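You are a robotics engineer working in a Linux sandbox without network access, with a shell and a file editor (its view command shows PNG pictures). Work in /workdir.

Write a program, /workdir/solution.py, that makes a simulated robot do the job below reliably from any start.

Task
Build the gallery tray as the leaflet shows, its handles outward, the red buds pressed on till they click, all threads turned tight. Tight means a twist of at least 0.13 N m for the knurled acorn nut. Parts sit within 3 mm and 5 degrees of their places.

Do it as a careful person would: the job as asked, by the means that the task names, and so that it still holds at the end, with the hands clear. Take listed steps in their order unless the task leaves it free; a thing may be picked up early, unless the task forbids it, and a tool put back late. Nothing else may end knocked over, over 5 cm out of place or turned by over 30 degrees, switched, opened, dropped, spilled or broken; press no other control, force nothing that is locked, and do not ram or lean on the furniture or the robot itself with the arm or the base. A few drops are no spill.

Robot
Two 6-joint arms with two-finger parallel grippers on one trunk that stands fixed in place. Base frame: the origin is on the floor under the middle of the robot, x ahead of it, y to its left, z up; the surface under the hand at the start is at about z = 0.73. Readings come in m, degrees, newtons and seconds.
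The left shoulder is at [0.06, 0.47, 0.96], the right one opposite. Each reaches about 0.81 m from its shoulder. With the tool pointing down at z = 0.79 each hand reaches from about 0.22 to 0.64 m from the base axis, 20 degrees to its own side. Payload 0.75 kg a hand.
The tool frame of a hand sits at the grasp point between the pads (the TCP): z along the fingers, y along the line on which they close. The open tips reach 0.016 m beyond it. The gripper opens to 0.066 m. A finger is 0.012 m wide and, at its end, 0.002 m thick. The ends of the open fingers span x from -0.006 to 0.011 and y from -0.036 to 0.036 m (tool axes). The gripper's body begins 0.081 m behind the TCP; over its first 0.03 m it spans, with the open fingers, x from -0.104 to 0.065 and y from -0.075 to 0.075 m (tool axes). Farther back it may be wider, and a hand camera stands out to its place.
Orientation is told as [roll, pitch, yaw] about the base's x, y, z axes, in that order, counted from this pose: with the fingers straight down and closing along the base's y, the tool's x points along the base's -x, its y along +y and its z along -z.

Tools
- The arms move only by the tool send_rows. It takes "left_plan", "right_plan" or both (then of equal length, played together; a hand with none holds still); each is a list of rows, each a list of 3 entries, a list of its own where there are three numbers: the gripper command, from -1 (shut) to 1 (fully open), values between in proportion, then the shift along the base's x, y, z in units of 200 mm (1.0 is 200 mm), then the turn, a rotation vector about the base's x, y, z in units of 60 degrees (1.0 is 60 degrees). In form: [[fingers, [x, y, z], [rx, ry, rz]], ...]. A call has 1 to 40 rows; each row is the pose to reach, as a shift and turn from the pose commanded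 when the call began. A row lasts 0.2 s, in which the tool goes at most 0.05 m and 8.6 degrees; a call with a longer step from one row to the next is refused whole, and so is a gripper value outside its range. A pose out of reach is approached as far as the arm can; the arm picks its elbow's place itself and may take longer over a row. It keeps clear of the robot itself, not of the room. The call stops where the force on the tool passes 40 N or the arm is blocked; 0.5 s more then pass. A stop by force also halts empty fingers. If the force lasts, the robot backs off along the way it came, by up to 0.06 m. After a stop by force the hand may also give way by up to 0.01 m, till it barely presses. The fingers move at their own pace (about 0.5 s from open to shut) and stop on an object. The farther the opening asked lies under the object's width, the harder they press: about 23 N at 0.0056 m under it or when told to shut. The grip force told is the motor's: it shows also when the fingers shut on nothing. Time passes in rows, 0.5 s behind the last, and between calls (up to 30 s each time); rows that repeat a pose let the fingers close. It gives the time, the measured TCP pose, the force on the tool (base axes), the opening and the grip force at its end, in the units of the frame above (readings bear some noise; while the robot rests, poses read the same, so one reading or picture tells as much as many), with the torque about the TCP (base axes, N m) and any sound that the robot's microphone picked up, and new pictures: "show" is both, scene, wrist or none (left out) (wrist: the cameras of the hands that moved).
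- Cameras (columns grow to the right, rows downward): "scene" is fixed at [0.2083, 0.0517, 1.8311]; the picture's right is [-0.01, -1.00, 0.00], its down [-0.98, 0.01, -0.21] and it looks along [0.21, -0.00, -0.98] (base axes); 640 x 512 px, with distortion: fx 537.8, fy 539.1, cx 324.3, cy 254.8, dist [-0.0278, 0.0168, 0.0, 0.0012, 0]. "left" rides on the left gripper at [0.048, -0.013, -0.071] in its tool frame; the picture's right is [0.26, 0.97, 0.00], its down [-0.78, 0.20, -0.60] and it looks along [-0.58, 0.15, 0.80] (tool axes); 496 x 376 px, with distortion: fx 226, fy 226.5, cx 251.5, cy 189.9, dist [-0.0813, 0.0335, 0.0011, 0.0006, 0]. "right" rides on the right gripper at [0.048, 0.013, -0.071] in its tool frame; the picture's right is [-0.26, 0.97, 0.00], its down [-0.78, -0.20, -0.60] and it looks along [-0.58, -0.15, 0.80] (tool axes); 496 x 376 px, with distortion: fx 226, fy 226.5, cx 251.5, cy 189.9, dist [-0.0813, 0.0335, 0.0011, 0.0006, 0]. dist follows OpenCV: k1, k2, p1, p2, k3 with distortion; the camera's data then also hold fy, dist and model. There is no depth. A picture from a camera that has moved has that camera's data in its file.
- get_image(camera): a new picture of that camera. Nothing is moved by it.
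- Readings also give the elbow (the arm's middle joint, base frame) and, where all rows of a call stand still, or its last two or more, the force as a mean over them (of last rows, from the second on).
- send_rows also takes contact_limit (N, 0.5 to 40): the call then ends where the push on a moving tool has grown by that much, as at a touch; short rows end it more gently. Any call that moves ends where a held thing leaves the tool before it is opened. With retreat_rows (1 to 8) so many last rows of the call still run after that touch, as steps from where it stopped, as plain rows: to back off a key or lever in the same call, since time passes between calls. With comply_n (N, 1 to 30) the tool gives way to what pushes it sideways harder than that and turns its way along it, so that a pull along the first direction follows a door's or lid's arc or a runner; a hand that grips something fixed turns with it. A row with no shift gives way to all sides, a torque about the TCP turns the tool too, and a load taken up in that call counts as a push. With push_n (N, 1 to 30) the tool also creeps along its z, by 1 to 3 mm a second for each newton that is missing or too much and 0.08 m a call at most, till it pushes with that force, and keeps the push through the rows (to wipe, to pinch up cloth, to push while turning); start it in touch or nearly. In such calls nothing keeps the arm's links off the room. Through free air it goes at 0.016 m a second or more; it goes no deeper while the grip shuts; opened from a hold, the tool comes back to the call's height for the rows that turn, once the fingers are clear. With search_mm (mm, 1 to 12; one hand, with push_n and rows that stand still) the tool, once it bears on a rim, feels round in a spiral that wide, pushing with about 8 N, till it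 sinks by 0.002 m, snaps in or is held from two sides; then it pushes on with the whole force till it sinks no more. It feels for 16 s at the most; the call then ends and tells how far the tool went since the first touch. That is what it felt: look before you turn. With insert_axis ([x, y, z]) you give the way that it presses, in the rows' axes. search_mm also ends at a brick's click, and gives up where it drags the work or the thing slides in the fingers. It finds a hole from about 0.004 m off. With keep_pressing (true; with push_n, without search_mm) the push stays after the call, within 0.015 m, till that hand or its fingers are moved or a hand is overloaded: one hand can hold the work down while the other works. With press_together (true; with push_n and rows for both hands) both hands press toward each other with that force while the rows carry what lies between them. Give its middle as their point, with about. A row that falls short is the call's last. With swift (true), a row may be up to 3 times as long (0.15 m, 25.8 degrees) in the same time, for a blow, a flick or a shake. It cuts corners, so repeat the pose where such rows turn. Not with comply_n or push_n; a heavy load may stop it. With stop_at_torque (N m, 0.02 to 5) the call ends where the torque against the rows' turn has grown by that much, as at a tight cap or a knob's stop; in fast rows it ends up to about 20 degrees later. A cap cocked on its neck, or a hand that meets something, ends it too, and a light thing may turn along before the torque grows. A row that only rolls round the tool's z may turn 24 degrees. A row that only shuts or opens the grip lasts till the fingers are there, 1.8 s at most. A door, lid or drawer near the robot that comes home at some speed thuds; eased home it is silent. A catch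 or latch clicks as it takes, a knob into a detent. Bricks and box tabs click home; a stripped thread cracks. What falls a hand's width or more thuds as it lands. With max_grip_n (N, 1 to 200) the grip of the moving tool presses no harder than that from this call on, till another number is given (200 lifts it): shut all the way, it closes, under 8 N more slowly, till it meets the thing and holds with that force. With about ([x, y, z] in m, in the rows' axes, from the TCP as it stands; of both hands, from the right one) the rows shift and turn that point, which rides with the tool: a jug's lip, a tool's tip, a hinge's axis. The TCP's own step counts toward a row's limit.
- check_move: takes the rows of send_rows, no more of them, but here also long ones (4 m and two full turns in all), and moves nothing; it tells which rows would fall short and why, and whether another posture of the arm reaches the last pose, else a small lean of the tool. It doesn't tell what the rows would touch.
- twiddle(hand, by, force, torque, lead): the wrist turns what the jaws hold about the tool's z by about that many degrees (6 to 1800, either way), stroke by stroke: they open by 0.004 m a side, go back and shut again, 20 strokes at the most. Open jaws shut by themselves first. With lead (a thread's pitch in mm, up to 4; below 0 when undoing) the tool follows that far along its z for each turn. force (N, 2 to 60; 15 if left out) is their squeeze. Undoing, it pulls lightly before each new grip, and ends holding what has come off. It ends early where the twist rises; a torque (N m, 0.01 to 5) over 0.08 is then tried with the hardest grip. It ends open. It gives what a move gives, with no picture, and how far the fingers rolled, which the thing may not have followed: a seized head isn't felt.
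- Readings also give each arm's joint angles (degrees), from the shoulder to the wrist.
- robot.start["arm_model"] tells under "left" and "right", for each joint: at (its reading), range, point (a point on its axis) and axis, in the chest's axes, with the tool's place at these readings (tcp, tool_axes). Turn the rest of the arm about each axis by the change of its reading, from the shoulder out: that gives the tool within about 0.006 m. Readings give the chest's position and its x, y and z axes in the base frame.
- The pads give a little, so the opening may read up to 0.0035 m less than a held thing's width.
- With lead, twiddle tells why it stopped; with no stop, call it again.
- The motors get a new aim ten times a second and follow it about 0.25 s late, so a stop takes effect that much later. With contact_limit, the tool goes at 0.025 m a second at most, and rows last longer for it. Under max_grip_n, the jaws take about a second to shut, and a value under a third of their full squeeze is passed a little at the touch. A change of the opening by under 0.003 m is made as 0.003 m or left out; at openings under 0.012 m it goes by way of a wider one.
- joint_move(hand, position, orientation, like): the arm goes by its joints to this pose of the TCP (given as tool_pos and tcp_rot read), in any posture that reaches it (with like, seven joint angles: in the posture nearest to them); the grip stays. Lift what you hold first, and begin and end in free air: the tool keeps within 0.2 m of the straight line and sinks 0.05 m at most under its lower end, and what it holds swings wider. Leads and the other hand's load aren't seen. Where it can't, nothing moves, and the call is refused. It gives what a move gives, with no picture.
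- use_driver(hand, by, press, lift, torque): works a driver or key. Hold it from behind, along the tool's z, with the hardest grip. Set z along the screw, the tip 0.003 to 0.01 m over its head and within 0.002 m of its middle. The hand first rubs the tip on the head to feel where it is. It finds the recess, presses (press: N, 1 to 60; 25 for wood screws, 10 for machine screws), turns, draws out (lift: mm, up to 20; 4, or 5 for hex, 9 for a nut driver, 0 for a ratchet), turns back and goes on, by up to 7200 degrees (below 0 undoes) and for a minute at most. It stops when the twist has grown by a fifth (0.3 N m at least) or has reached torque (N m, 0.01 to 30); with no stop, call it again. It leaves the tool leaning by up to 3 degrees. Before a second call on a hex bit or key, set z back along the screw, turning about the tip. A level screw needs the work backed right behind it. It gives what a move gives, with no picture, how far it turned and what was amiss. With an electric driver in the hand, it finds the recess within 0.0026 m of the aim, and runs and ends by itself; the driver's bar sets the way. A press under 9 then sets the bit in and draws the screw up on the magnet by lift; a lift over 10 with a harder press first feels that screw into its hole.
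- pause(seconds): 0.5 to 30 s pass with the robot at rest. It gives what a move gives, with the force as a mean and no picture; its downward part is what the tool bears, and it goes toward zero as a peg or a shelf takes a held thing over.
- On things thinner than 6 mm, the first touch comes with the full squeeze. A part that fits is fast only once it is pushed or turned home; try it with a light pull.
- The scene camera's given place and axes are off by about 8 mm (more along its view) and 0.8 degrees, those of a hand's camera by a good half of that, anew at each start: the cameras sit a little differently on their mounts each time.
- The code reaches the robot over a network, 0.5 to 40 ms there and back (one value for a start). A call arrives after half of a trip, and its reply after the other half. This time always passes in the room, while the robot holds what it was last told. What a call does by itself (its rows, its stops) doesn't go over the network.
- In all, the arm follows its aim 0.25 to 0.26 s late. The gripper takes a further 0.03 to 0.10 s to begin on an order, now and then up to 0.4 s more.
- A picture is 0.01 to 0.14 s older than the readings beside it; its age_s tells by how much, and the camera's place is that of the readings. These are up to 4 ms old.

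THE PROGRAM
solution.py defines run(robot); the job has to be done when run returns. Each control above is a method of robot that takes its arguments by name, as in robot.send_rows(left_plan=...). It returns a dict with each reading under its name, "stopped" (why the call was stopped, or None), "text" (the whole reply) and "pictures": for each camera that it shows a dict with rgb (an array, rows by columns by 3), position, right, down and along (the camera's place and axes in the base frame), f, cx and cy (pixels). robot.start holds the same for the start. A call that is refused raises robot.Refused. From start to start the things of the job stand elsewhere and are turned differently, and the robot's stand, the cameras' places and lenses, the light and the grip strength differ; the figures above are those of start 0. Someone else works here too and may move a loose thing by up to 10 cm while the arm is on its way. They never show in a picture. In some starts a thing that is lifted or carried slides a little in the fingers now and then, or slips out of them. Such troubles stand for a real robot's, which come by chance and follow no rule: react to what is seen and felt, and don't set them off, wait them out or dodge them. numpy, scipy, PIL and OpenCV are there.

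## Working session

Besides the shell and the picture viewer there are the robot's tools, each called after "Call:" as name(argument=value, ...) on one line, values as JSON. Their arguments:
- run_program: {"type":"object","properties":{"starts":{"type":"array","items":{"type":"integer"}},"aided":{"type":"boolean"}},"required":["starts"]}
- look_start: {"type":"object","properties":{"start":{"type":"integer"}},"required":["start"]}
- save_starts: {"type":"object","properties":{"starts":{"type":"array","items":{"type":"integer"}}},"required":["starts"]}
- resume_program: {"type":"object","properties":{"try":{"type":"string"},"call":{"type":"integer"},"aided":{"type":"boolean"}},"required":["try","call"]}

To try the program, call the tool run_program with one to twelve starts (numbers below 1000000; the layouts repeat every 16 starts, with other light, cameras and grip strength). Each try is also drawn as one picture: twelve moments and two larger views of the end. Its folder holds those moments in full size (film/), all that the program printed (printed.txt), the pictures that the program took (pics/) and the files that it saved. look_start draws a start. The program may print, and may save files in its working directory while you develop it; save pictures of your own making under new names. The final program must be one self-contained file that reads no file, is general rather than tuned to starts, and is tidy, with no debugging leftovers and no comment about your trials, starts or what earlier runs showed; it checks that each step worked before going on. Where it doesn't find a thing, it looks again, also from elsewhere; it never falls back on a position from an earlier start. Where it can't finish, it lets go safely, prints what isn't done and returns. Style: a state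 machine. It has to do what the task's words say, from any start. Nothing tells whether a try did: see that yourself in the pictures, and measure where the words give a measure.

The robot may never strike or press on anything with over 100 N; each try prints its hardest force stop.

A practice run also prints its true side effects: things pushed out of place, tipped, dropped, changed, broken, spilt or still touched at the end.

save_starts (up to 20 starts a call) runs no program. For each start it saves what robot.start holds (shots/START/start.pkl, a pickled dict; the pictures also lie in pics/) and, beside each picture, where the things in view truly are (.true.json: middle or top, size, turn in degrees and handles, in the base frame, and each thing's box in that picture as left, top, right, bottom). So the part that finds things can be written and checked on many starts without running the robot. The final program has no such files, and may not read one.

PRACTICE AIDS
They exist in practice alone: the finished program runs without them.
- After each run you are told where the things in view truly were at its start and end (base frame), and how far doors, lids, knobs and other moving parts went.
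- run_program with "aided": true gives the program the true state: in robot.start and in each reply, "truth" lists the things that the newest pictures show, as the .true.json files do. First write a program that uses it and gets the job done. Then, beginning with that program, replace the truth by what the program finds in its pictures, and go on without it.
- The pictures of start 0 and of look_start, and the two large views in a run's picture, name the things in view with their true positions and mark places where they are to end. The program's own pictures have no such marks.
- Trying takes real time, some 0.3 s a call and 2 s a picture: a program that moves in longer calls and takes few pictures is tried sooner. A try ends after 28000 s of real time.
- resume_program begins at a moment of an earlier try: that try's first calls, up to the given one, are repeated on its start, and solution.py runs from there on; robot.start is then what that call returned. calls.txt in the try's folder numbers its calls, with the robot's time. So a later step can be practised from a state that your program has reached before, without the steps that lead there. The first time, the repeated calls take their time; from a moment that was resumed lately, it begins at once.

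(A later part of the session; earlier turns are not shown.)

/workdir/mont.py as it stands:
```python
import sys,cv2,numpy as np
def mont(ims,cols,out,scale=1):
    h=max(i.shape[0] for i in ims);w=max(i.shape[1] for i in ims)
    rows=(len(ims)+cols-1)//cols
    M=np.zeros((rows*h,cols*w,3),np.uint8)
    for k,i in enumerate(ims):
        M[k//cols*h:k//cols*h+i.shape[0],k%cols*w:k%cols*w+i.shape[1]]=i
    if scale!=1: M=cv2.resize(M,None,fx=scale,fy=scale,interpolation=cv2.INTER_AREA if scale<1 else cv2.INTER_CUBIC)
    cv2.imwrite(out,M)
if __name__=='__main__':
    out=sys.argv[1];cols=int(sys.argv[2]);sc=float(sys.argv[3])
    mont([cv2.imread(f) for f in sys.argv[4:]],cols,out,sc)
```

View /workdir/v/a.png

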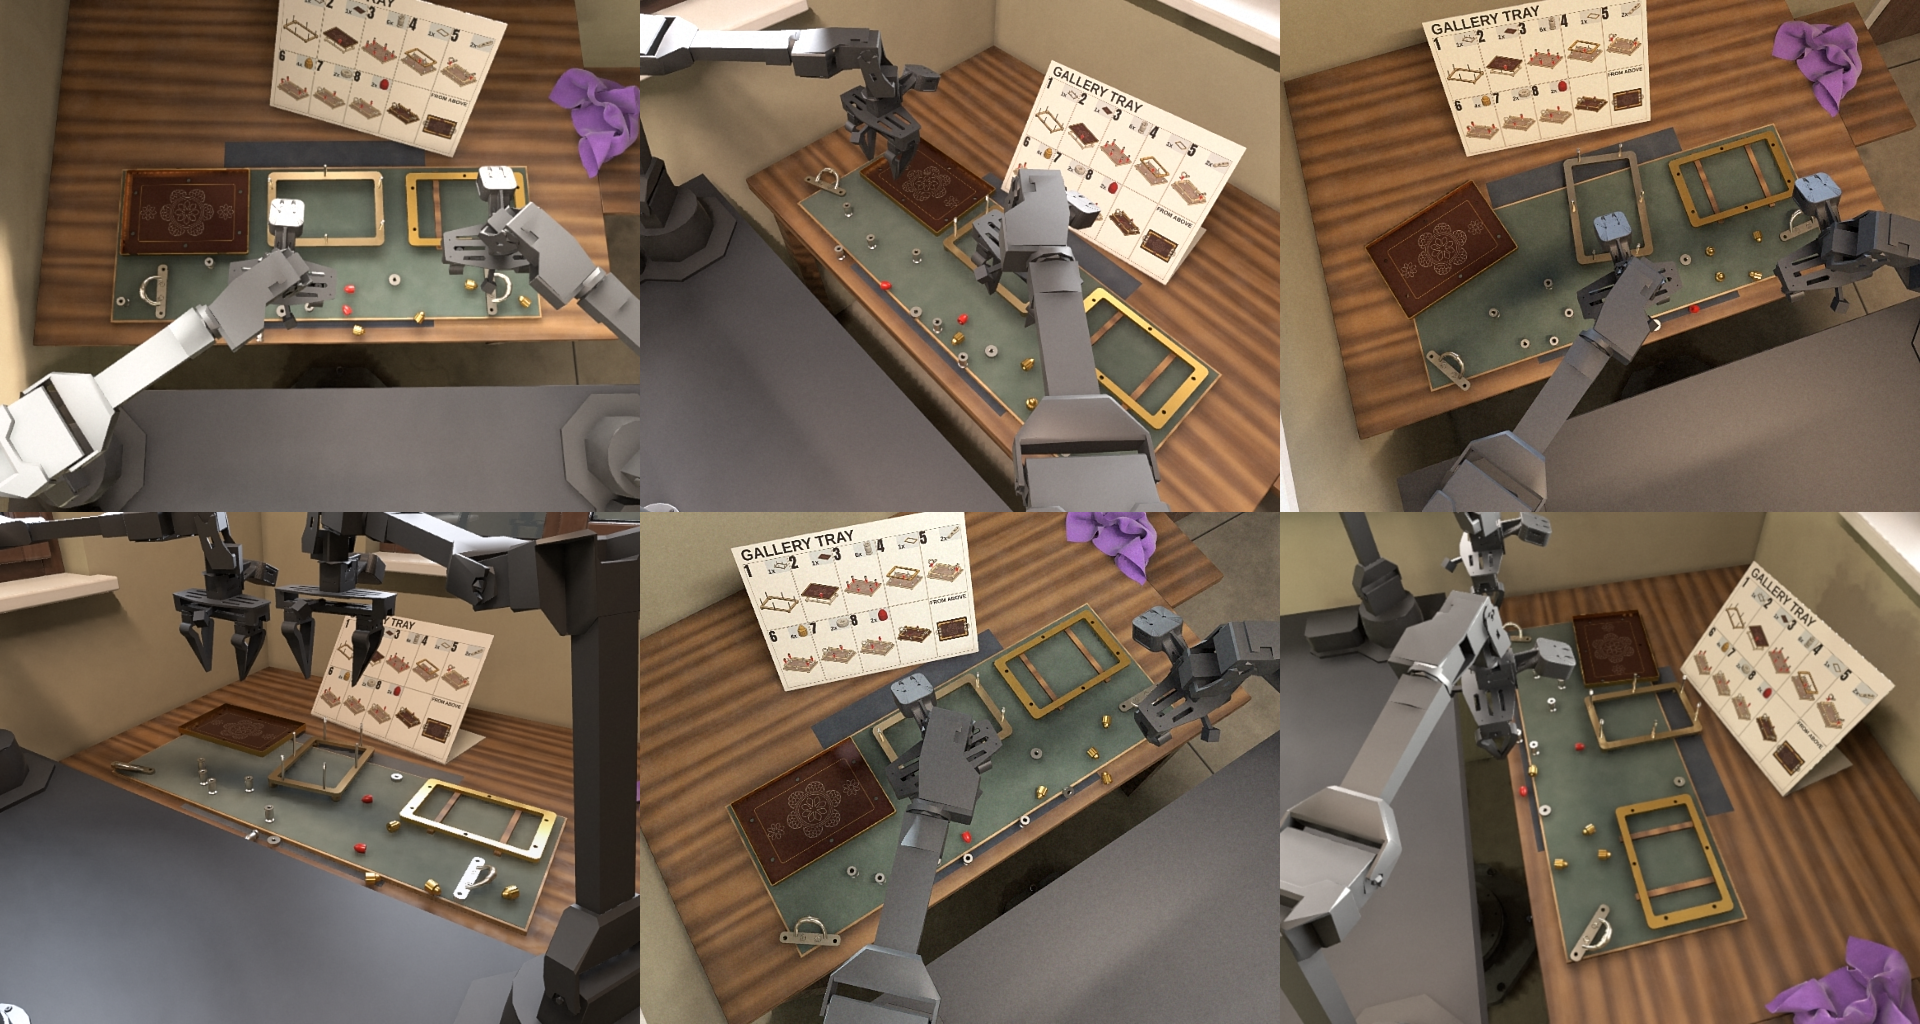

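View /workdir/v/b.png

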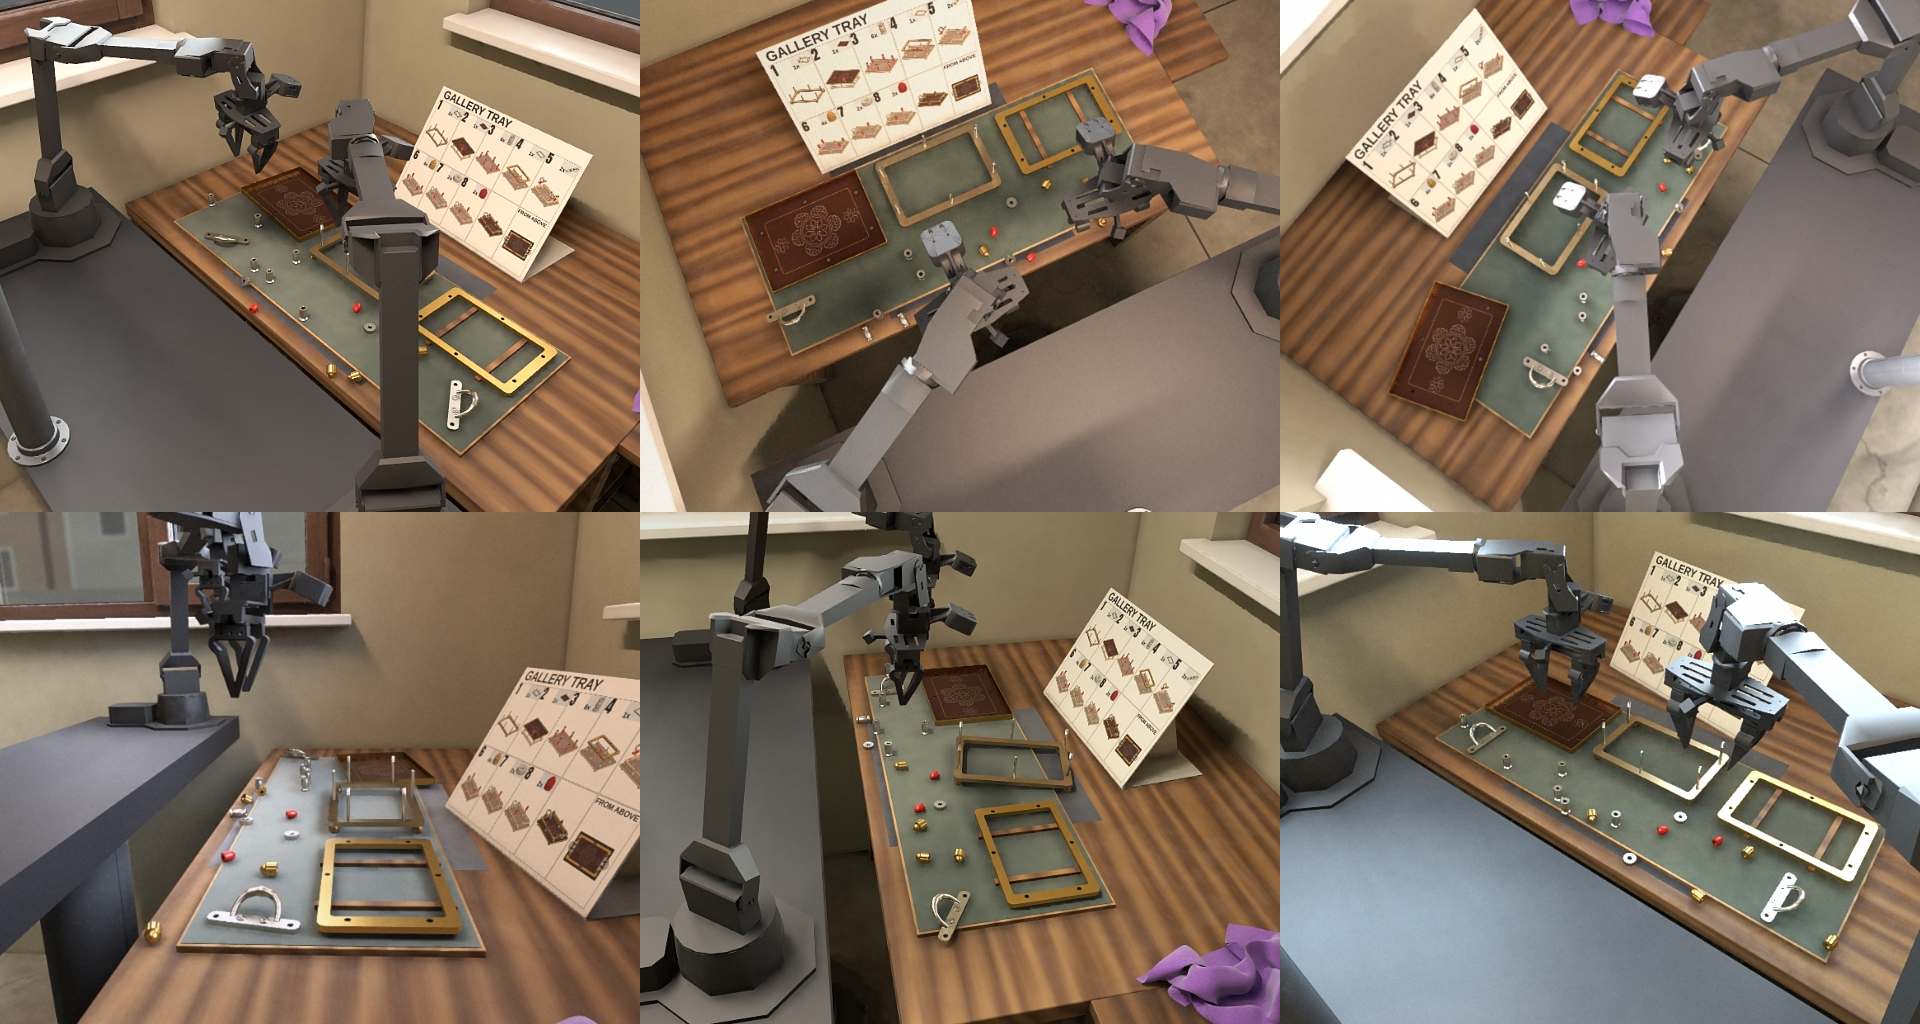

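```bash
cd /workdir; python3 -c "
import json,pickle
for i in range(16):
    seen={}
    for c in ['scene','left','right']:
        d=json.load(open(f'shots/{i}/pics/000_{c}.true.json'))
        for t in d['things']:
            seen[(t['name'],tuple(t['centre']))]=t
    print('--- start',i)
    names=sorted(set(k[0] for k in seen))
    for n in names:
        print('  ',n[:12].ljust(12),' | '.join('%.3f %.3f %.3f y%d t%d'%(*t['centre'],t['yaw'],t['tilt']) for k,t in seen.items() if k[0]==n))
sz={}
for i in range(16):
    for c in ['scene','left','right']:
        for t in json.load(open(f'shots/{i}/pics/000_{c}.true.json'))['things']: sz.setdefault(t['name'],set()).add((tuple(t['size']),tuple(t.keys())))
print(sz)
"
python3 -c "
import cv2
a=cv2.imread('shots/4/pics/000_scene.png')[0:190,80:350]
cv2.imwrite('v/a.png',cv2.resize(a,None,fx=5,fy=5,interpolation=cv2.INTER_CUBIC))"
```

```text
--- start 0
   baluster     0.403 0.175 0.755 y-90 t0 | 0.349 0.185 0.755 y39 t0 | 0.427 0.282 0.755 y-90 t0 | 0.285 0.180 0.738 y89 t90 | 0.335 0.080 0.755 y-31 t0 | 0.349 0.455 0.755 y113 t0
   cast foot fr 0.540 0.045 0.779 y-90 t0
   chased oblon 0.540 0.338 0.747 y-90 t0
   gallery rail 0.540 -0.252 0.751 y-90 t0
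   knurled acor 0.314 -0.144 0.749 y62 t86 | 0.377 -0.252 0.749 y-16 t90 | 0.288 -0.021 0.739 y-105 t90
   rosette      0.391 -0.095 0.744 y-135 t0 | 0.329 0.135 0.744 y-148 t0
   scroll handl 0.372 -0.306 0.756 y-90 t0 | 0.372 0.396 0.756 y90 t0
--- start 1
   baluster     0.403 0.175 0.755 y-90 t0 | 0.358 0.268 0.755 y39 t0 | 0.375 0.376 0.755 y28 t0 | 0.326 0.023 0.755 y138 t0 | 0.312 -0.062 0.755 y3 t0 | 0.296 0.297 0.745 y-90 t0
   cast foot fr 0.540 0.045 0.779 y-90 t0
   chased oblon 0.562 0.330 0.747 y-88 t0
   gallery rail 0.540 -0.252 0.751 y-90 t0
   knurled acor 0.335 -0.021 0.749 y-178 t90 | 0.419 -0.236 0.749 y-102 t90 | 0.396 -0.144 0.749 y-3 t90
   rosette      0.366 -0.080 0.744 y-59 t0 | 0.319 0.078 0.744 y-180 t0
   scroll handl 0.372 -0.306 0.756 y-90 t0 | 0.398 0.486 0.756 y20 t0
--- start 2
   baluster     0.370 0.226 0.755 y-164 t0 | 0.324 0.130 0.755 y64 t0 | 0.339 0.327 0.755 y180 t0 | 0.441 0.248 0.755 y119 t0 | 0.326 0.271 0.755 y-47 t0 | 0.418 0.370 0.755 y51 t0
   cast foot fr 0.565 0.080 0.774 y-10 t3
   chased oblon 0.587 0.439 0.747 y-73 t0
   gallery rail 0.540 -0.202 0.751 y-90 t0
   knurled acor 0.403 -0.095 0.752 y-90 t0 | 0.400 -0.204 0.749 y176 t90 | 0.345 -0.095 0.752 y-90 t0
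   rosette      0.403 -0.040 0.744 y-90 t0 | 0.295 0.066 0.734 y126 t0
   scroll handl 0.403 -0.304 0.756 y5 t0 | 0.347 0.477 0.756 y-57 t0
--- start 3
   baluster     0.403 0.175 0.755 y-90 t0 | 0.357 0.233 0.755 y-169 t0 | 0.411 0.311 0.755 y23 t0 | 0.281 0.076 0.738 y88 t90 | 0.339 0.076 0.755 y130 t0 | 0.375 0.273 0.755 y-177 t0
   cast foot fr 0.562 0.093 0.774 y9 t3
   chased oblon 0.622 0.373 0.747 y91 t0
   gallery rail 0.540 -0.252 0.751 y-90 t0
   knurled acor 0.433 -0.133 0.749 y-13 t90 | 0.363 -0.354 0.749 y132 t90 | 0.298 -0.159 0.739 y-57 t90
   rosette      0.600 -0.061 0.744 y-74 t0 | 0.298 0.037 0.734 y69 t0
   scroll handl 0.372 -0.306 0.756 y-90 t0 | 0.324 0.446 0.756 y-168 t0
--- start 4
   baluster     0.403 0.225 0.755 y-90 t0 | 0.325 0.241 0.755 y-26 t0 | 0.352 0.344 0.755 y171 t0 | 0.301 0.059 0.745 y-31 t0 | 0.298 0.189 0.745 y63 t0 | 0.390 0.381 0.755 y-179 t0
   cast foot fr 0.540 0.095 0.779 y-90 t0
   chased oblon 0.540 0.388 0.747 y-90 t0
   gallery rail 0.540 -0.202 0.751 y-90 t0
   knurled acor 0.330 0.001 0.749 y119 t90 | 0.381 -0.198 0.749 y134 t90 | 0.289 -0.131 0.739 y-108 t90
   rosette      0.403 -0.040 0.744 y-90 t0 | 0.305 -0.048 0.741 y116 t43
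   scroll handl 0.375 -0.297 0.756 y179 t0 | 0.341 0.496 0.756 y-35 t0
--- start 5
   baluster     0.386 0.226 0.755 y-168 t0 | 0.327 0.109 0.755 y95 t0 | 0.366 0.342 0.755 y-137 t0 | 0.296 0.159 0.745 y-111 t0 | 0.421 0.292 0.755 y-86 t0 | 0.334 0.388 0.755 y134 t0
   cast foot fr 0.585 0.152 0.774 y2 t3
   chased oblon 0.576 0.400 0.747 y-94 t0
   gallery rail 0.540 -0.202 0.751 y-90 t0
   knurled acor 0.315 0.058 0.749 y5 t90 | 0.419 -0.169 0.749 y39 t90 | 0.399 -0.112 0.749 y-126 t90
   rosette      0.611 -0.040 0.744 y124 t0 | 0.324 -0.045 0.744 y159 t0
   scroll handl 0.372 -0.315 0.756 y-44 t0 | 0.325 0.508 0.756 y73 t0
--- start 6
   baluster     0.431 0.169 0.755 y-75 t0 | 0.325 0.020 0.755 y102 t0 | 0.418 0.480 0.755 y-27 t0 | 0.346 0.155 0.755 y82 t0 | 0.344 0.207 0.755 y-179 t0 | 0.451 0.334 0.755 y-46 t0
   cast foot fr 0.540 0.045 0.779 y-90 t0
   chased oblon 0.585 0.340 0.747 y-96 t0
   gallery rail 0.540 -0.252 0.751 y-90 t0
   knurled acor 0.273 -0.121 0.739 y109 t122 | 0.425 -0.200 0.749 y140 t90 | 0.295 -0.157 0.739 y-178 t110
   rosette      0.403 -0.090 0.744 y-90 t0 | 0.305 0.190 0.741 y36 t43
   scroll handl 0.389 -0.335 0.756 y-54 t0 | 0.351 0.328 0.756 y-145 t0
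--- start 7
   baluster     0.453 0.175 0.755 y-90 t0 | 0.362 0.093 0.755 y-64 t0 | 0.363 0.283 0.755 y-147 t0 | 0.331 0.241 0.738 y-82 t90 | 0.401 0.168 0.755 y3 t0 | 0.337 0.321 0.738 y91 t90
   cast foot fr 0.590 0.045 0.779 y-90 t0
   chased oblon 0.590 0.338 0.747 y-90 t0
   gallery rail 0.590 -0.252 0.751 y-90 t0
   knurled acor 0.391 0.023 0.749 y-171 t90 | 0.436 -0.247 0.749 y172 t90 | 0.473 -0.167 0.749 y-59 t90
   rosette      0.468 -0.077 0.744 y-60 t0 | 0.355 -0.020 0.741 y13 t42
   scroll handl 0.412 -0.390 0.756 y-56 t0 | 0.437 0.449 0.756 y179 t0
--- start 8
   baluster     0.378 0.169 0.755 y20 t0 | 0.281 0.261 0.738 y-95 t90 | 0.387 0.309 0.755 y134 t0 | 0.327 0.095 0.755 y153 t0 | 0.356 0.206 0.755 y127 t0 | 0.301 0.311 0.745 y87 t0
   cast foot fr 0.540 0.045 0.779 y-90 t0
   chased oblon 0.569 0.425 0.747 y-76 t0
   gallery rail 0.540 -0.252 0.751 y-90 t0
   knurled acor 0.315 -0.017 0.749 y42 t90 | 0.392 -0.229 0.749 y60 t90 | 0.276 -0.028 0.739 y-49 t90
   rosette      0.403 -0.090 0.744 y-90 t0 | 0.306 -0.139 0.741 y-33 t49
   scroll handl 0.348 -0.327 0.756 y-144 t0 | 0.360 0.365 0.756 y95 t0
--- start 9
   baluster     0.407 0.181 0.755 y-89 t0 | 0.406 0.236 0.755 y-89 t0 | 0.397 0.355 0.755 y16 t0 | 0.295 0.039 0.738 y-89 t90 | 0.304 0.205 0.745 y66 t0 | 0.392 0.286 0.755 y58 t0
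   cast foot fr 0.545 0.053 0.779 y-89 t0
   chased oblon 0.572 0.346 0.747 y100 t0
   gallery rail 0.548 -0.244 0.751 y-89 t0
   knurled acor 0.297 0.118 0.739 y135 t122 | 0.394 -0.220 0.749 y169 t90 | 0.320 0.149 0.749 y77 t90
   rosette      0.410 -0.084 0.744 y-89 t0 | 0.322 -0.019 0.744 y-65 t0
   scroll handl 0.399 -0.333 0.756 y80 t0 | 0.359 0.461 0.756 y-109 t0
--- start 10
   baluster     0.419 0.181 0.755 y-161 t0 | 0.287 0.270 0.738 y90 t90 | 0.372 0.481 0.755 y121 t0 | 0.312 0.202 0.755 y135 t0 | 0.328 0.109 0.755 y10 t0 | 0.340 0.324 0.755 y-168 t0
   cast foot fr 0.578 0.019 0.774 y166 t3
   chased oblon 0.540 0.338 0.747 y-90 t0
   gallery rail 0.540 -0.252 0.751 y-90 t0
   knurled acor 0.352 -0.150 0.749 y-135 t90 | 0.407 -0.246 0.749 y-96 t90 | 0.344 0.050 0.749 y179 t90
   rosette      0.403 -0.090 0.744 y-90 t0 | 0.289 0.161 0.734 y-37 t0
   scroll handl 0.361 -0.366 0.756 y149 t0 | 0.372 0.396 0.756 y90 t0
--- start 11
   baluster     0.389 0.182 0.755 y-26 t0 | 0.313 0.110 0.755 y-84 t0 | 0.338 0.287 0.755 y152 t0 | 0.343 0.015 0.755 y14 t0 | 0.331 0.143 0.755 y80 t0 | 0.378 0.461 0.755 y151 t0
   cast foot fr 0.540 0.045 0.779 y-90 t0
   chased oblon 0.540 0.338 0.747 y-90 t0
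   gallery rail 0.540 -0.252 0.751 y-90 t0
   knurled acor 0.326 0.057 0.749 y-134 t90 | 0.425 -0.212 0.749 y-6 t90 | 0.300 -0.181 0.739 y80 t90
   rosette      0.426 -0.073 0.744 y20 t0 | 0.297 -0.049 0.734 y99 t0
   scroll handl 0.372 -0.306 0.756 y-90 t0 | 0.372 0.396 0.756 y90 t0
--- start 12
   baluster     0.403 0.225 0.755 y-90 t0 | 0.488 0.309 0.755 y-38 t0 | 0.349 0.371 0.755 y48 t0 | 0.536 0.290 0.755 y144 t0 | 0.296 0.132 0.745 y119 t0 | 0.383 0.334 0.755 y94 t0
   cast foot fr 0.540 0.095 0.779 y-90 t0
   chased oblon 0.593 0.451 0.747 y-6 t0
   gallery rail 0.540 -0.202 0.751 y-90 t0
   knurled acor 0.332 0.030 0.749 y-102 t90 | 0.389 -0.308 0.749 y-85 t90 | 0.341 -0.076 0.749 y88 t90
   rosette      0.403 -0.040 0.744 y-90 t0 | 0.291 0.086 0.734 y146 t0
   scroll handl 0.372 -0.256 0.756 y-90 t0 | 0.324 0.479 0.756 y152 t0
--- start 13
   baluster     0.506 0.245 0.755 y-98 t0 | 0.330 0.223 0.755 y76 t0 | 0.323 0.419 0.755 y180 t0 | 0.407 0.357 0.755 y34 t0 | 0.356 0.271 0.755 y166 t0 | 0.411 0.423 0.755 y-174 t0
   cast foot fr 0.593 0.087 0.774 y179 t3
   chased oblon 0.540 0.438 0.747 y-90 t0
   gallery rail 0.540 -0.152 0.751 y-90 t0
   knurled acor 0.335 0.048 0.749 y-133 t90 | 0.352 -0.317 0.742 y-85 t0 | 0.284 0.131 0.739 y112 t90
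   rosette      0.403 0.010 0.744 y-90 t0 | 0.288 0.191 0.734 y17 t0
   scroll handl 0.351 -0.208 0.756 y-99 t0 | 0.374 0.539 0.756 y60 t0
--- start 14
   baluster     0.625 0.276 0.755 y-57 t0 | 0.286 0.167 0.745 y-116 t0 | 0.298 0.421 0.745 y5 t0 | 0.374 0.339 0.755 y165 t0 | 0.293 0.221 0.745 y-52 t0 | 0.366 0.424 0.755 y-139 t0
   cast foot fr 0.618 0.125 0.775 y88 t4
   chased oblon 0.548 0.439 0.747 y-90 t0
   gallery rail 0.550 -0.151 0.751 y-90 t0
   knurled acor 0.355 -0.021 0.749 y19 t90 | 0.387 -0.148 0.749 y83 t90 | 0.302 0.006 0.739 y133 t122
   rosette      0.402 0.029 0.744 y29 t0 | 0.336 0.108 0.744 y52 t0
   scroll handl 0.353 -0.268 0.756 y-173 t0 | 0.340 0.568 0.756 y-149 t0
--- start 15
   baluster     0.438 0.174 0.755 y165 t0 | 0.338 0.006 0.755 y-75 t0 | 0.341 0.461 0.755 y31 t0 | 0.366 0.198 0.755 y131 t0 | 0.289 0.198 0.738 y88 t90 | 0.331 0.329 0.755 y-27 t0
   cast foot fr 0.540 0.045 0.779 y-90 t0
   chased oblon 0.540 0.338 0.747 y-90 t0
   gallery rail 0.540 -0.252 0.751 y-90 t0
   knurled acor 0.287 0.048 0.739 y165 t90 | 0.405 -0.248 0.749 y-139 t90 | 0.291 0.125 0.739 y32 t90
   rosette      0.403 -0.090 0.744 y-90 t0 | 0.312 -0.144 0.744 y-170 t0
   scroll handl 0.399 -0.332 0.756 y175 t0 | 0.372 0.396 0.756 y90 t0
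{'cast foot frame': {((0.24, 0.16, 0.078), ('name', 'centre', 'size', 'yaw', 'tilt', 'foot_top_z', 'box'))}, 'chased oblong plate': {((0.265, 0.185, 0.014), ('name', 'centre', 'size', 'yaw', 'tilt', 'foot_top_z')), ((0.265, 0.185, 0.014), ('name', 'centre', 'size', 'yaw', 'tilt', 'foot_top_z', 'box'))}, 'baluster': {((0.017, 0.017, 0.03), ('name', 'centre', 'size', 'yaw', 'tilt', 'foot_top_z', 'box')), ((0.017, 0.017, 0.03), ('name', 'centre', 'size', 'yaw', 'tilt', 'foot_top_z'))}, 'gallery rail': {((0.248, 0.158, 0.008), ('name', 'centre', 'size', 'yaw', 'tilt', 'foot_top_z', 'box')), ((0.248, 0.158, 0.008), ('name', 'centre', 'size', 'yaw', 'tilt', 'foot_top_z'))}, 'scroll handle': {((0.049, 0.108, 0.033), ('name', 'centre', 'size', 'yaw', 'tilt', 'foot_top_z', 'box')), ((0.049, 0.108, 0.033), ('name', 'centre', 'size', 'yaw', 'tilt', 'foot_top_z'))}, 'rosette': {((0.024, 0.024, 0.008), ('name', 'centre', 'size', 'yaw', 'tilt', 'foot_top_z', 'box')), ((0.024, 0.024, 0.008), ('name', 'centre', 'size', 'yaw', 'tilt', 'foot_top_z'))}, 'knurled acorn nut': {((0.019, 0.019, 0.024), ('name', 'centre', 'size', 'yaw', 'tilt', 'foot_top_z', 'box')), ((0.019, 0.019, 0.024), ('name', 'centre', 'size', 'yaw', 'tilt', 'foot_top_z'))}}
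```

View /workdir/v/a.png

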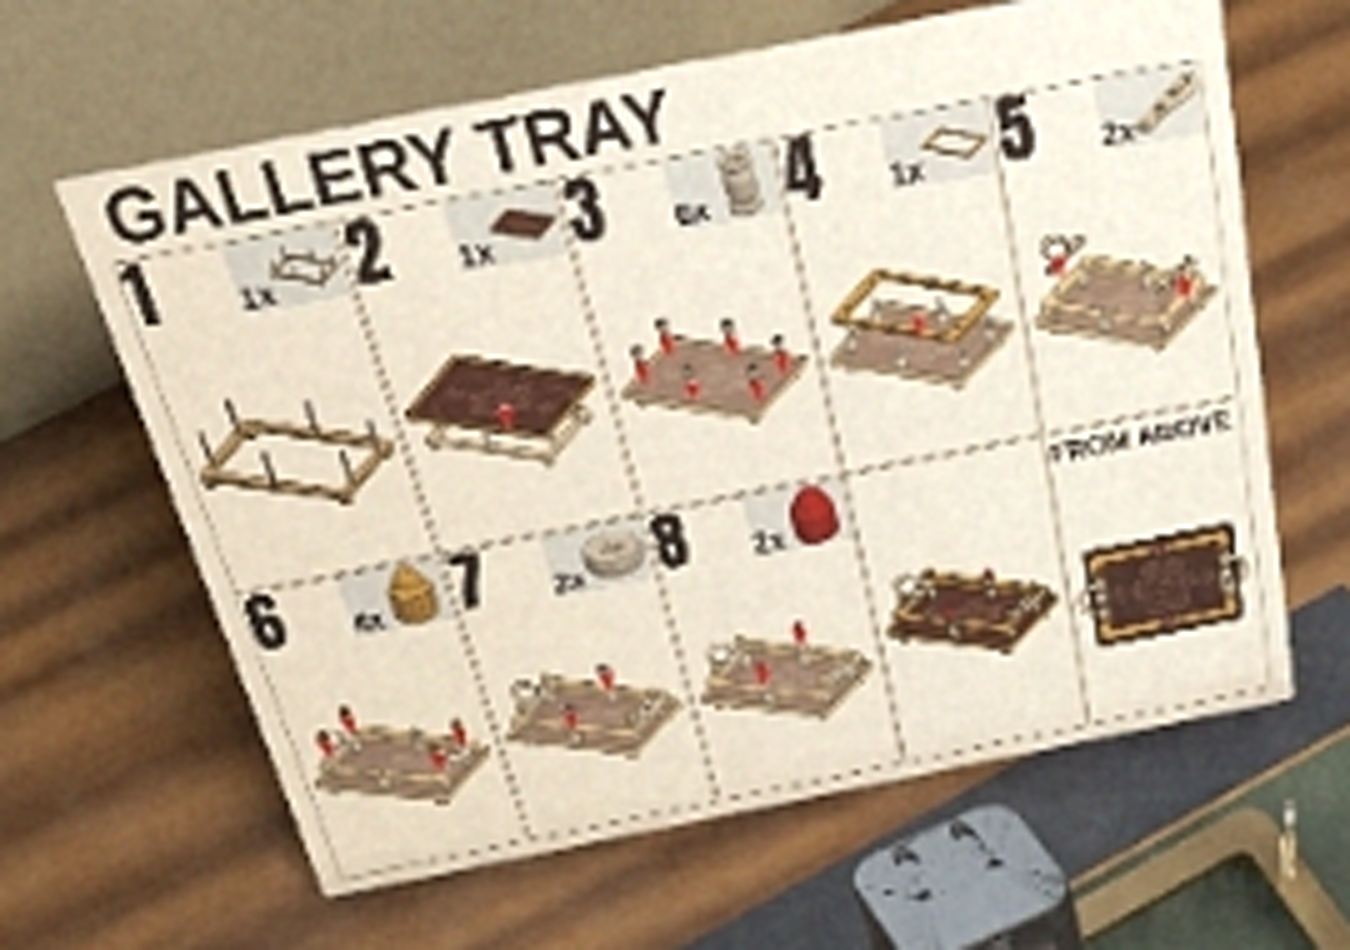

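```bash
cd /workdir
cat > base0.py <<'E'
import numpy as np, pickle, time, os
from scipy.spatial.transform import Rotation as Rot
R0=np.diag([-1.,1,-1])
def rpy2R(r): return Rot.from_euler('xyz',r,degrees=True).as_matrix()@R0
def R2rpy(R): return Rot.from_matrix(R@R0.T).as_euler('xyz',degrees=True)
class Bot:
    def __init__(s,robot):
        s.r=robot; s.last=robot.start; s.g={'left':1.,'right':1.}; s.log=[]
    def pose(s,h): return np.array(s.last[h+'_tool_pos']),rpy2R(s.last[h+'_tcp_rot'])
    def rows(s,h,rows,**k):
        t=time.time()
        s.last=s.r.send_rows(**{h+'_plan':rows},**k)
        s.log.append(('rows',h,rows,k,{a:b for a,b in s.last.items() if a!='pictures'}))
        if s.last['stopped']: print('STOP',s.last['stopped'])
        return s.last
    def rel(s,h,d,w=(0,0,0),g=None,step=0.04,hold=0,**k):
        if g is not None: s.g[h]=g
        d=np.array(d,float);w=np.array(w,float)
        n=int(max(1,np.ceil(np.linalg.norm(d)/step),np.ceil(np.degrees(np.linalg.norm(w))/8)))
        rows=[[s.g[h],list(d*i/n/0.2),list(np.degrees(w)*i/n/60)] for i in range(1,n+1)]
        rows+= [rows[-1]]*hold
        return s.rows(h,rows,**k)
    def goto(s,h,p,rpy,it=2,**k):
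        R=rpy2R(rpy) if np.ndim(rpy)==1 else rpy
        for i in range(it):
            p0,Ra=s.pose(h)
            s.rel(h,np.array(p)-p0,Rot.from_matrix(R@Ra.T).as_rotvec(),**k)
            p0,Ra=s.pose(h)
            print(h,'goto',i,np.round((p0-p)*1000,1),np.round(np.degrees(Rot.from_matrix(Ra@R.T).as_rotvec()),1),s.last[h+'_force'],s.last['t'])
    def pic(s,c,tag=''):
        r=s.r.get_image(camera=c)
        s.log.append(('pic',c,tag,r,{a:b for a,b in s.last.items() if a!='pictures'}))
        return r
    def save(s,n='log.pkl'): pickle.dump(s.log,open(n,'wb'))
E
cat base0.py > solution.py; cat >> solution.py <<'E'
def run(robot):
    b=Bot(robot)
    print(os.getcwd(), os.listdir('.'), [a for a in dir(robot) if not a.startswith('_')])
    r=b.pic('left'); print({k:v for k,v in r.items() if k!='pictures'})
    b.goto('right',[0.30,-0.40,0.98],[0,0,0])
    print(b.last['text'])
    for p,r in [([0.42,0.045,0.95],[0,0,0]),([0.48,0.045,0.90],[0,0,0]),([0.472,0.045,0.85],[0,0,0]),([0.50,0.15,0.85],[0,0,0]),([0.54,0.15,0.86],[0,0,-90]),
                ([0.45,0.338,0.90],[0,0,0]),([0.46,0.338,0.80],[0,0,0]),([0.372,0.396,0.81],[0,0,0]),([0.372,0.396,0.81],[0,0,-70]),([0.403,0.175,0.80],[0,0,0]),([0.329,0.135,0.79],[0,0,0]),([0.285,0.18,0.79],[0,0,0]),([0.33,0.0,0.79],[0,0,0])]:
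        b.goto('left',p,r); b.pic('left')
    b.goto('left',[0.30,0.40,0.98],[0,0,0])
    for p,r in [([0.45,-0.252,0.90],[0,0,0]),([0.48,-0.252,0.80],[0,0,0]),([0.377,-0.252,0.80],[0,0,0]),([0.377,-0.252,0.80],[0,0,70]),([0.314,-0.144,0.79],[0,0,0]),([0.391,-0.095,0.78],[0,0,0]),([0.36,0.0,0.78],[0,0,60])]:
        b.goto('right',p,r); b.pic('right')
    b.goto('right',[0.30,-0.40,0.98],[0,0,0])
    b.pic('scene')
    b.save()
E
```

```text
(no output)
```

Call:
run_program(starts=[0], aided=true)

```text
start 0: the program ran to its end; ended at 57 s after 68 calls; force stops 0; side effects: none; picture: runs/003_start0/film.png
truly, at the start (base frame, m): cast foot frame middle [0.54, 0.045, 0.779], turned -90.0 degrees; chased oblong plate middle [0.54, 0.338, 0.747], turned -90.0 degrees; baluster middle [0.403, 0.175, 0.755], turned -90.0 degrees; baluster middle [0.349, 0.185, 0.755], turned 39.0 degrees; baluster middle [0.427, 0.282, 0.755], turned -90.0 degrees; baluster middle [0.285, 0.18, 0.738], turned 89.0 degrees; baluster middle [0.335, 0.08, 0.755], turned -31.0 degrees; baluster middle [0.349, 0.455, 0.755], turned 113.0 degrees; gallery rail middle [0.54, -0.252, 0.751], turned -90.0 degrees; scroll handle middle [0.372, -0.306, 0.756], turned -90.0 degrees; scroll handle middle [0.372, 0.396, 0.756], turned 90.0 degrees; rosette middle [0.391, -0.095, 0.744], turned -135.0 degrees; rosette middle [0.329, 0.135, 0.744], turned -148.0 degrees; knurled acorn nut middle [0.314, -0.144, 0.749], turned 62.0 degrees; knurled acorn nut middle [0.377, -0.252, 0.749], turned -16.0 degrees; knurled acorn nut middle [0.288, -0.021, 0.739], turned -105.0 degrees
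truly, at the end (base frame, m): cast foot frame middle [0.54, 0.045, 0.779], turned -90.0 degrees; chased oblong plate middle [0.54, 0.338, 0.747], turned -90.0 degrees; baluster middle [0.403, 0.175, 0.755], turned -90.0 degrees; baluster middle [0.349, 0.185, 0.755], turned 39.0 degrees; baluster middle [0.427, 0.282, 0.755], turned -90.0 degrees; baluster middle [0.285, 0.18, 0.738], turned 89.0 degrees; baluster middle [0.335, 0.08, 0.755], turned -31.0 degrees; gallery rail middle [0.54, -0.252, 0.751], turned -90.0 degrees; scroll handle middle [0.372, -0.306, 0.756], turned -90.0 degrees; scroll handle middle [0.372, 0.396, 0.756], turned 90.0 degrees; rosette middle [0.391, -0.095, 0.744], turned -135.0 degrees; rosette middle [0.329, 0.135, 0.744], turned -148.0 degrees; knurled acorn nut middle [0.314, -0.144, 0.749], turned 62.0 degrees; knurled acorn nut middle [0.377, -0.252, 0.749], turned -16.0 degrees; knurled acorn nut middle [0.288, -0.021, 0.739], turned -105.0 degrees; knurled acorn nut middle [0.345, -0.357, 0.749], turned -42.0 degrees
 [-0.1  0.1  0.4] [8.8, -6.7, -1.7] 9.7
left goto 0 [-4.1 -5.5  8.4] [-1.   2.6 -0.5] [-11.4, 6.5, -0.7] 12.6
left goto 1 [ -0.3   0.5 -13.2] [ 0.3  1.  -0.7] [12.4, -8.8, -2.5] 13.3
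left goto 0 [ 2.5 -2.4 13.2] [ 2.6  0.2 -0.3] [6.7, -2.0, -0.9] 16.3
left goto 1 [-0.6  0.4  1.1] [0.6 0.2 0.9] [6.7, -2.6, -0.2] 17.0
left goto 0 [-1.6  0.6  6.8] [-0.7 -0.9 -0.3] [0.9, -1.0, 1.6] 18.1
left goto 1 [-4.   2.7 -1.9] [0.  0.1 0. ] [-3.9, 2.2, 1.2] 18.8
left goto 0 [ 5.5 -4.5 -0.7] [-0.   0.4  0.4] [4.8, -1.7, -2.2] 19.9
left goto 1 [-0.2  1.   0.1] [-0.1  0.2 -0.2] [4.9, -2.3, -1.8] 20.6
left goto 0 [-3.3  2.3  0.2] [-1.2  0.9  0.2] [-1.1, -1.6, -1.4] 23.0
left goto 1 [-1.5  4.2  0.7] [-0.   0.3 -0.3] [-3.4, 1.6, 0.7] 23.7
left goto 0 [ 1.7  1.3 -3.5] [ 2.4  0.5 -0.2] [-5.3, 4.3, 1.0] 26.0
left goto 1 [ 0.1 -3.5 -6.8] [0.4 0.2 0.3] [6.0, -4.9, -3.3] 26.7
left goto 0 [2.7 1.3 2.6] [ 0.2 -0.1 -0.2] [4.4, -5.2, -3.2] 27.8
left goto 1 [2.2 0.3 2.1] [ 0.  -0.3  0.1] [3.4, -3.6, -2.5] 28.5
left goto 0 [0.8 0.2 3.4] [-0.3 -0.3  0.1] [4.6, -3.1, -2.6] 29.5
left goto 1 [-1.2  1.6  2.9] [-0.3 -0.1  0.3] [0.6, -0.4, -0.1] 30.2
left goto 0 [-1.4  3.  -5.3] [ 0.   0.2 -0.2] [-4.5, 6.8, 0.8] 31.7
left goto 1 [ 1.5 -0.7  0.4] [ 0.3  0.1 -0.1] [-4.0, 9.1, 1.5] 32.4
left goto 0 [  2.8 -11.4   5.9] [-0.8 -0.2  0.1] [4.1, -1.1, 2.0] 35.3
left goto 1 [-1.7  0.4  1.1] [-0.6  0.3  0. ] [4.0, -1.7, 0.8] 36.0
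right goto 0 [-2.1 -5.9 -4.4] [-0.1  0.3  0.2] [-5.3, -2.8, -0.6] 37.8
right goto 1 [ 0.1  1.1 -0.5] [-0.2  0.1  0.2] [-3.6, -2.8, -0.2] 38.5
right goto 0 [-5.7  1.5  2. ] [-0.2  0.  -0.4] [-4.9, -2.5, 1.2] 39.6
right goto 1 [ 1.1  0.5 -1. ] [0.2 0.  0. ] [-4.5, -2.1, 0.9] 40.3
right goto 0 [ 3.2 -0.2 -4. ] [-0.1  0.4  0.2] [4.7, 2.3, -2.8] 41.4
right goto 1 [ 1.8 -0.7  1.1] [ 0.1 -0.2  0.2] [5.1, 1.9, -2.8] 42.1
right goto 0 [-4.3  1.   2.3] [ 0.4  1.6 -0.9] [-2.0, -1.2, -0.9] 44.5
right goto 1 [2.4 1.8 2.4] [ 0.6 -0.3  0.2] [1.6, 0.1, -0.9] 45.2
right goto 0 [ 3.2 -4.1  0.5] [-1.7 -0.1  0.4] [-1.6, -3.5, 1.3] 47.7
right goto 1 [3.3 1.6 0.5] [-0.1 -0.2 -0.2] [1.9, 1.7, 0.9] 48.4
right goto 0 [-7.7 -1.1 -1. ] [-0.2 -0.   0.2] [-4.6, -4.5, 1.4] 49.5
right goto 1 [ 0.6  1.  -0.5] [0.2 0.3 0.1] [-4.0, -5.4, 1.2] 50.4
right goto 0 [ 4.2 -2.5 -1.5] [ 0.1  1.2 -0.4] [-4.8, -7.6, 1.8] 52.8
right goto 1 [ 0.1  2.8 -1.5] [ 0.1 -0.   0.4] [0.2, 0.7, 0.5] 53.5
right goto 0 [1.3 5.6 6.2] [-0.5 -0.3 -0.2] [3.0, 1.2, 0.1] 56.4
right goto 1 [-0.3 -0.6  1.3] [ 0.1 -0.2 -0.1] [2.4, 1.7, 1.1] 57.1
```

```bash
cd /workdir; ls runs/003_start0 runs/003_start0/pics | head -70; head -c 3500 runs/003_start0/printed.txt; head -8 runs/003_start0/calls.txt
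```

```text
runs/003_start0:
calls.txt
film
film.png
log.pkl
pics
printed.txt
solution.py

runs/003_start0/pics:
000_left.json
000_left.png
000_right.json
000_right.png
000_scene.json
000_scene.png
001_left.json
001_left.png
006_left.json
006_left.png
010_left.json
010_left.png
013_left.json
013_left.png
016_left.json
016_left.png
020_left.json
020_left.png
023_left.json
023_left.png
027_left.json
027_left.png
030_left.json
030_left.png
034_left.json
034_left.png
037_left.json
037_left.png
040_left.json
040_left.png
044_left.json
044_left.png
047_left.json
047_left.png
053_right.json
053_right.png
056_right.json
056_right.png
060_right.json
060_right.png
063_right.json
063_right.png
067_right.json
067_right.png
070_right.json
070_right.png
074_right.json
074_right.png
077_scene.json
077_scene.png
/workdir/runs/003_start0 ['.link', 'solution.py', 'printed.txt', 'pics'] ['Refused', 'start']
{'stopped': None, 'text': 'taken', 'taken': '', 'truth': [{'name': 'cast foot frame', 'centre': [0.54, 0.045, 0.779], 'size': [0.24, 0.16, 0.078], 'yaw': -90.0, 'tilt': 0, 'foot_top_z': [0.74, 0.818]}, {'name': 'chased oblong plate', 'centre': [0.54, 0.338, 0.747], 'size': [0.265, 0.185, 0.014], 'yaw': -90.0, 'tilt': 0, 'foot_top_z': [0.74, 0.754]}, {'name': 'baluster', 'centre': [0.403, 0.175, 0.755], 'size': [0.017, 0.017, 0.03], 'yaw': -90.0, 'tilt': 0, 'foot_top_z': [0.74, 0.77]}, {'name': 'baluster', 'centre': [0.349, 0.185, 0.755], 'size': [0.017, 0.017, 0.03], 'yaw': 39.0, 'tilt': 0, 'foot_top_z': [0.74, 0.77]}, {'name': 'baluster', 'centre': [0.427, 0.282, 0.755], 'size': [0.017, 0.017, 0.03], 'yaw': -90.0, 'tilt': 0, 'foot_top_z': [0.74, 0.77]}, {'name': 'baluster', 'centre': [0.285, 0.18, 0.738], 'size': [0.017, 0.017, 0.03], 'yaw': 89.0, 'tilt': 90, 'foot_top_z': [0.727, 0.749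]}, {'name': 'baluster', 'centre': [0.335, 0.08, 0.755], 'size': [0.017, 0.017, 0.03], 'yaw': -31.0, 'tilt': 0, 'foot_top_z': [0.74, 0.77]}, {'name': 'baluster', 'centre': [0.349, 0.455, 0.755], 'size': [0.017, 0.017, 0.03], 'yaw': 113.0, 'tilt': 0, 'foot_top_z': [0.74, 0.77]}, {'name': 'gallery rail', 'centre': [0.54, -0.252, 0.751], 'size': [0.248, 0.158, 0.008], 'yaw': -90.0, 'tilt': 0, 'foot_top_z': [0.747, 0.755]}, {'name': 'scroll handle', 'centre': [0.372, -0.306, 0.756], 'size': [0.049, 0.108, 0.033], 'yaw': -90.0, 'tilt': 0, 'foot_top_z': [0.74, 0.773]}, {'name': 'scroll handle', 'centre': [0.372, 0.396, 0.756], 'size': [0.049, 0.108, 0.033], 'yaw': 90.0, 'tilt': 0, 'foot_top_z': [0.74, 0.773]}, {'name': 'rosette', 'centre': [0.391, -0.095, 0.744], 'size': [0.024, 0.024, 0.008], 'yaw': -135.0, 'tilt': 0, 'foot_top_z': [0.74, 0.748]}, {'name': 'rosette', 'centre': [0.329, 0.135, 0.744], 'size': [0.024, 0.024, 0.008], 'yaw': -148.0, 'tilt': 0, 'foot_top_z': [0.74, 0.748]}, {'name': 'knurled acorn nut', 'centre': [0.314, -0.144, 0.749], 'size': [0.019, 0.019, 0.024], 'yaw': 62.0, 'tilt': 86, 'foot_top_z': [0.736, 0.762]}, {'name': 'knurled acorn nut', 'centre': [0.377, -0.252, 0.749], 'size': [0.019, 0.019, 0.024], 'yaw': -16.0, 'tilt': 90, 'foot_top_z': [0.737, 0.761]}, {'name': 'knurled acorn nut', 'centre': [0.288, -0.021, 0.739], 'size': [0.019, 0.019, 0.024], 'yaw': -105.0, 'tilt': 90, 'foot_top_z': [0.73, 0.749]}]}
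right goto 0 [1.5 2.  2.9] [ 0.3  0.2 -0.2] [3.4, 2.0, 1.3] 1.7
right goto 1 [-1.3 -1.   1.2] [ 0.4 -0.2 -0.1] [4.0, 1.7, 1.4] 2.5
t: 2.5
left_tool_pos: [0.3326, 0.1196, 0.9986]
left_tcp_rot: [1.1, 0.8, -0.2]
left_force: [0.6, -0.4, 1.0]
left_wrist_torque: [0.04, 0.04, -0.03]
left_opening: 0.0659
left_finger_force: 0.0
left_joint angles: [52.1, 18.1, 0.0, 77.3, 0.0, 86.0, 51.9]
left_elbow: [0.1521, 0.352, 1.2269]
right_tool_pos: [0.2987, -0.401, 0.9812]
right_tcp_rot: [0.4, -0.2, -0.1]
right_force: [4.0, 1.7, 1.4]
right_wrist_torque: [-0.04, 0.05, -0.07]
right_opening: 0.0659
right_finger_force: 0.0
right_joint angles: [15.8, -18.9, 0.0, 124.8, 0.4, 73.8, 15.7]
right_elbow: [0.0211, -0.481, 1.2632]
right joints allow a turn about the tool's z of: [160.0, -190.0]
chest position: [-0.0001, -0.0, 0.9601]
chest axes: [[1.0, 0.0, 0.0], [0.0, 1.0, 0.0], [0.0, 0.0, 1.0]]
left goto 0 [-3.6  1.4 -3.5] [ 0.3  0.4 -0. ] [-8.3, 9.3, -2.9] 3.8
left goto 1 [ 0.1 -1.4  1.2] [-0.2  0.  -0.1] [-8.9, 9.3, -2.7] 4.5
left goto 0 [-13.4   1.6  11.4] [-0.2 -0. 1 0.0 s get_image
2 1.7 s send_rows
3 2.5 s send_rows
4 3.8 s send_rows
5 4.5 s send_rows
6 4.5 s get_image
7 5.5 s send_rows
8 6.2 s send_rows
```

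```bash
cd /workdir; P=runs/003_start0/pics; python3 mont.py v/a.png 2 2 $P/{006,010,013,016}_left.png;  python3 mont.py v/b.png 2 2 $P/{027,030,034,037}_left.png; python3 mont.py v/c.png 2 2 $P/{056,063,067,074}_right.png
```

```text
(no output)
```

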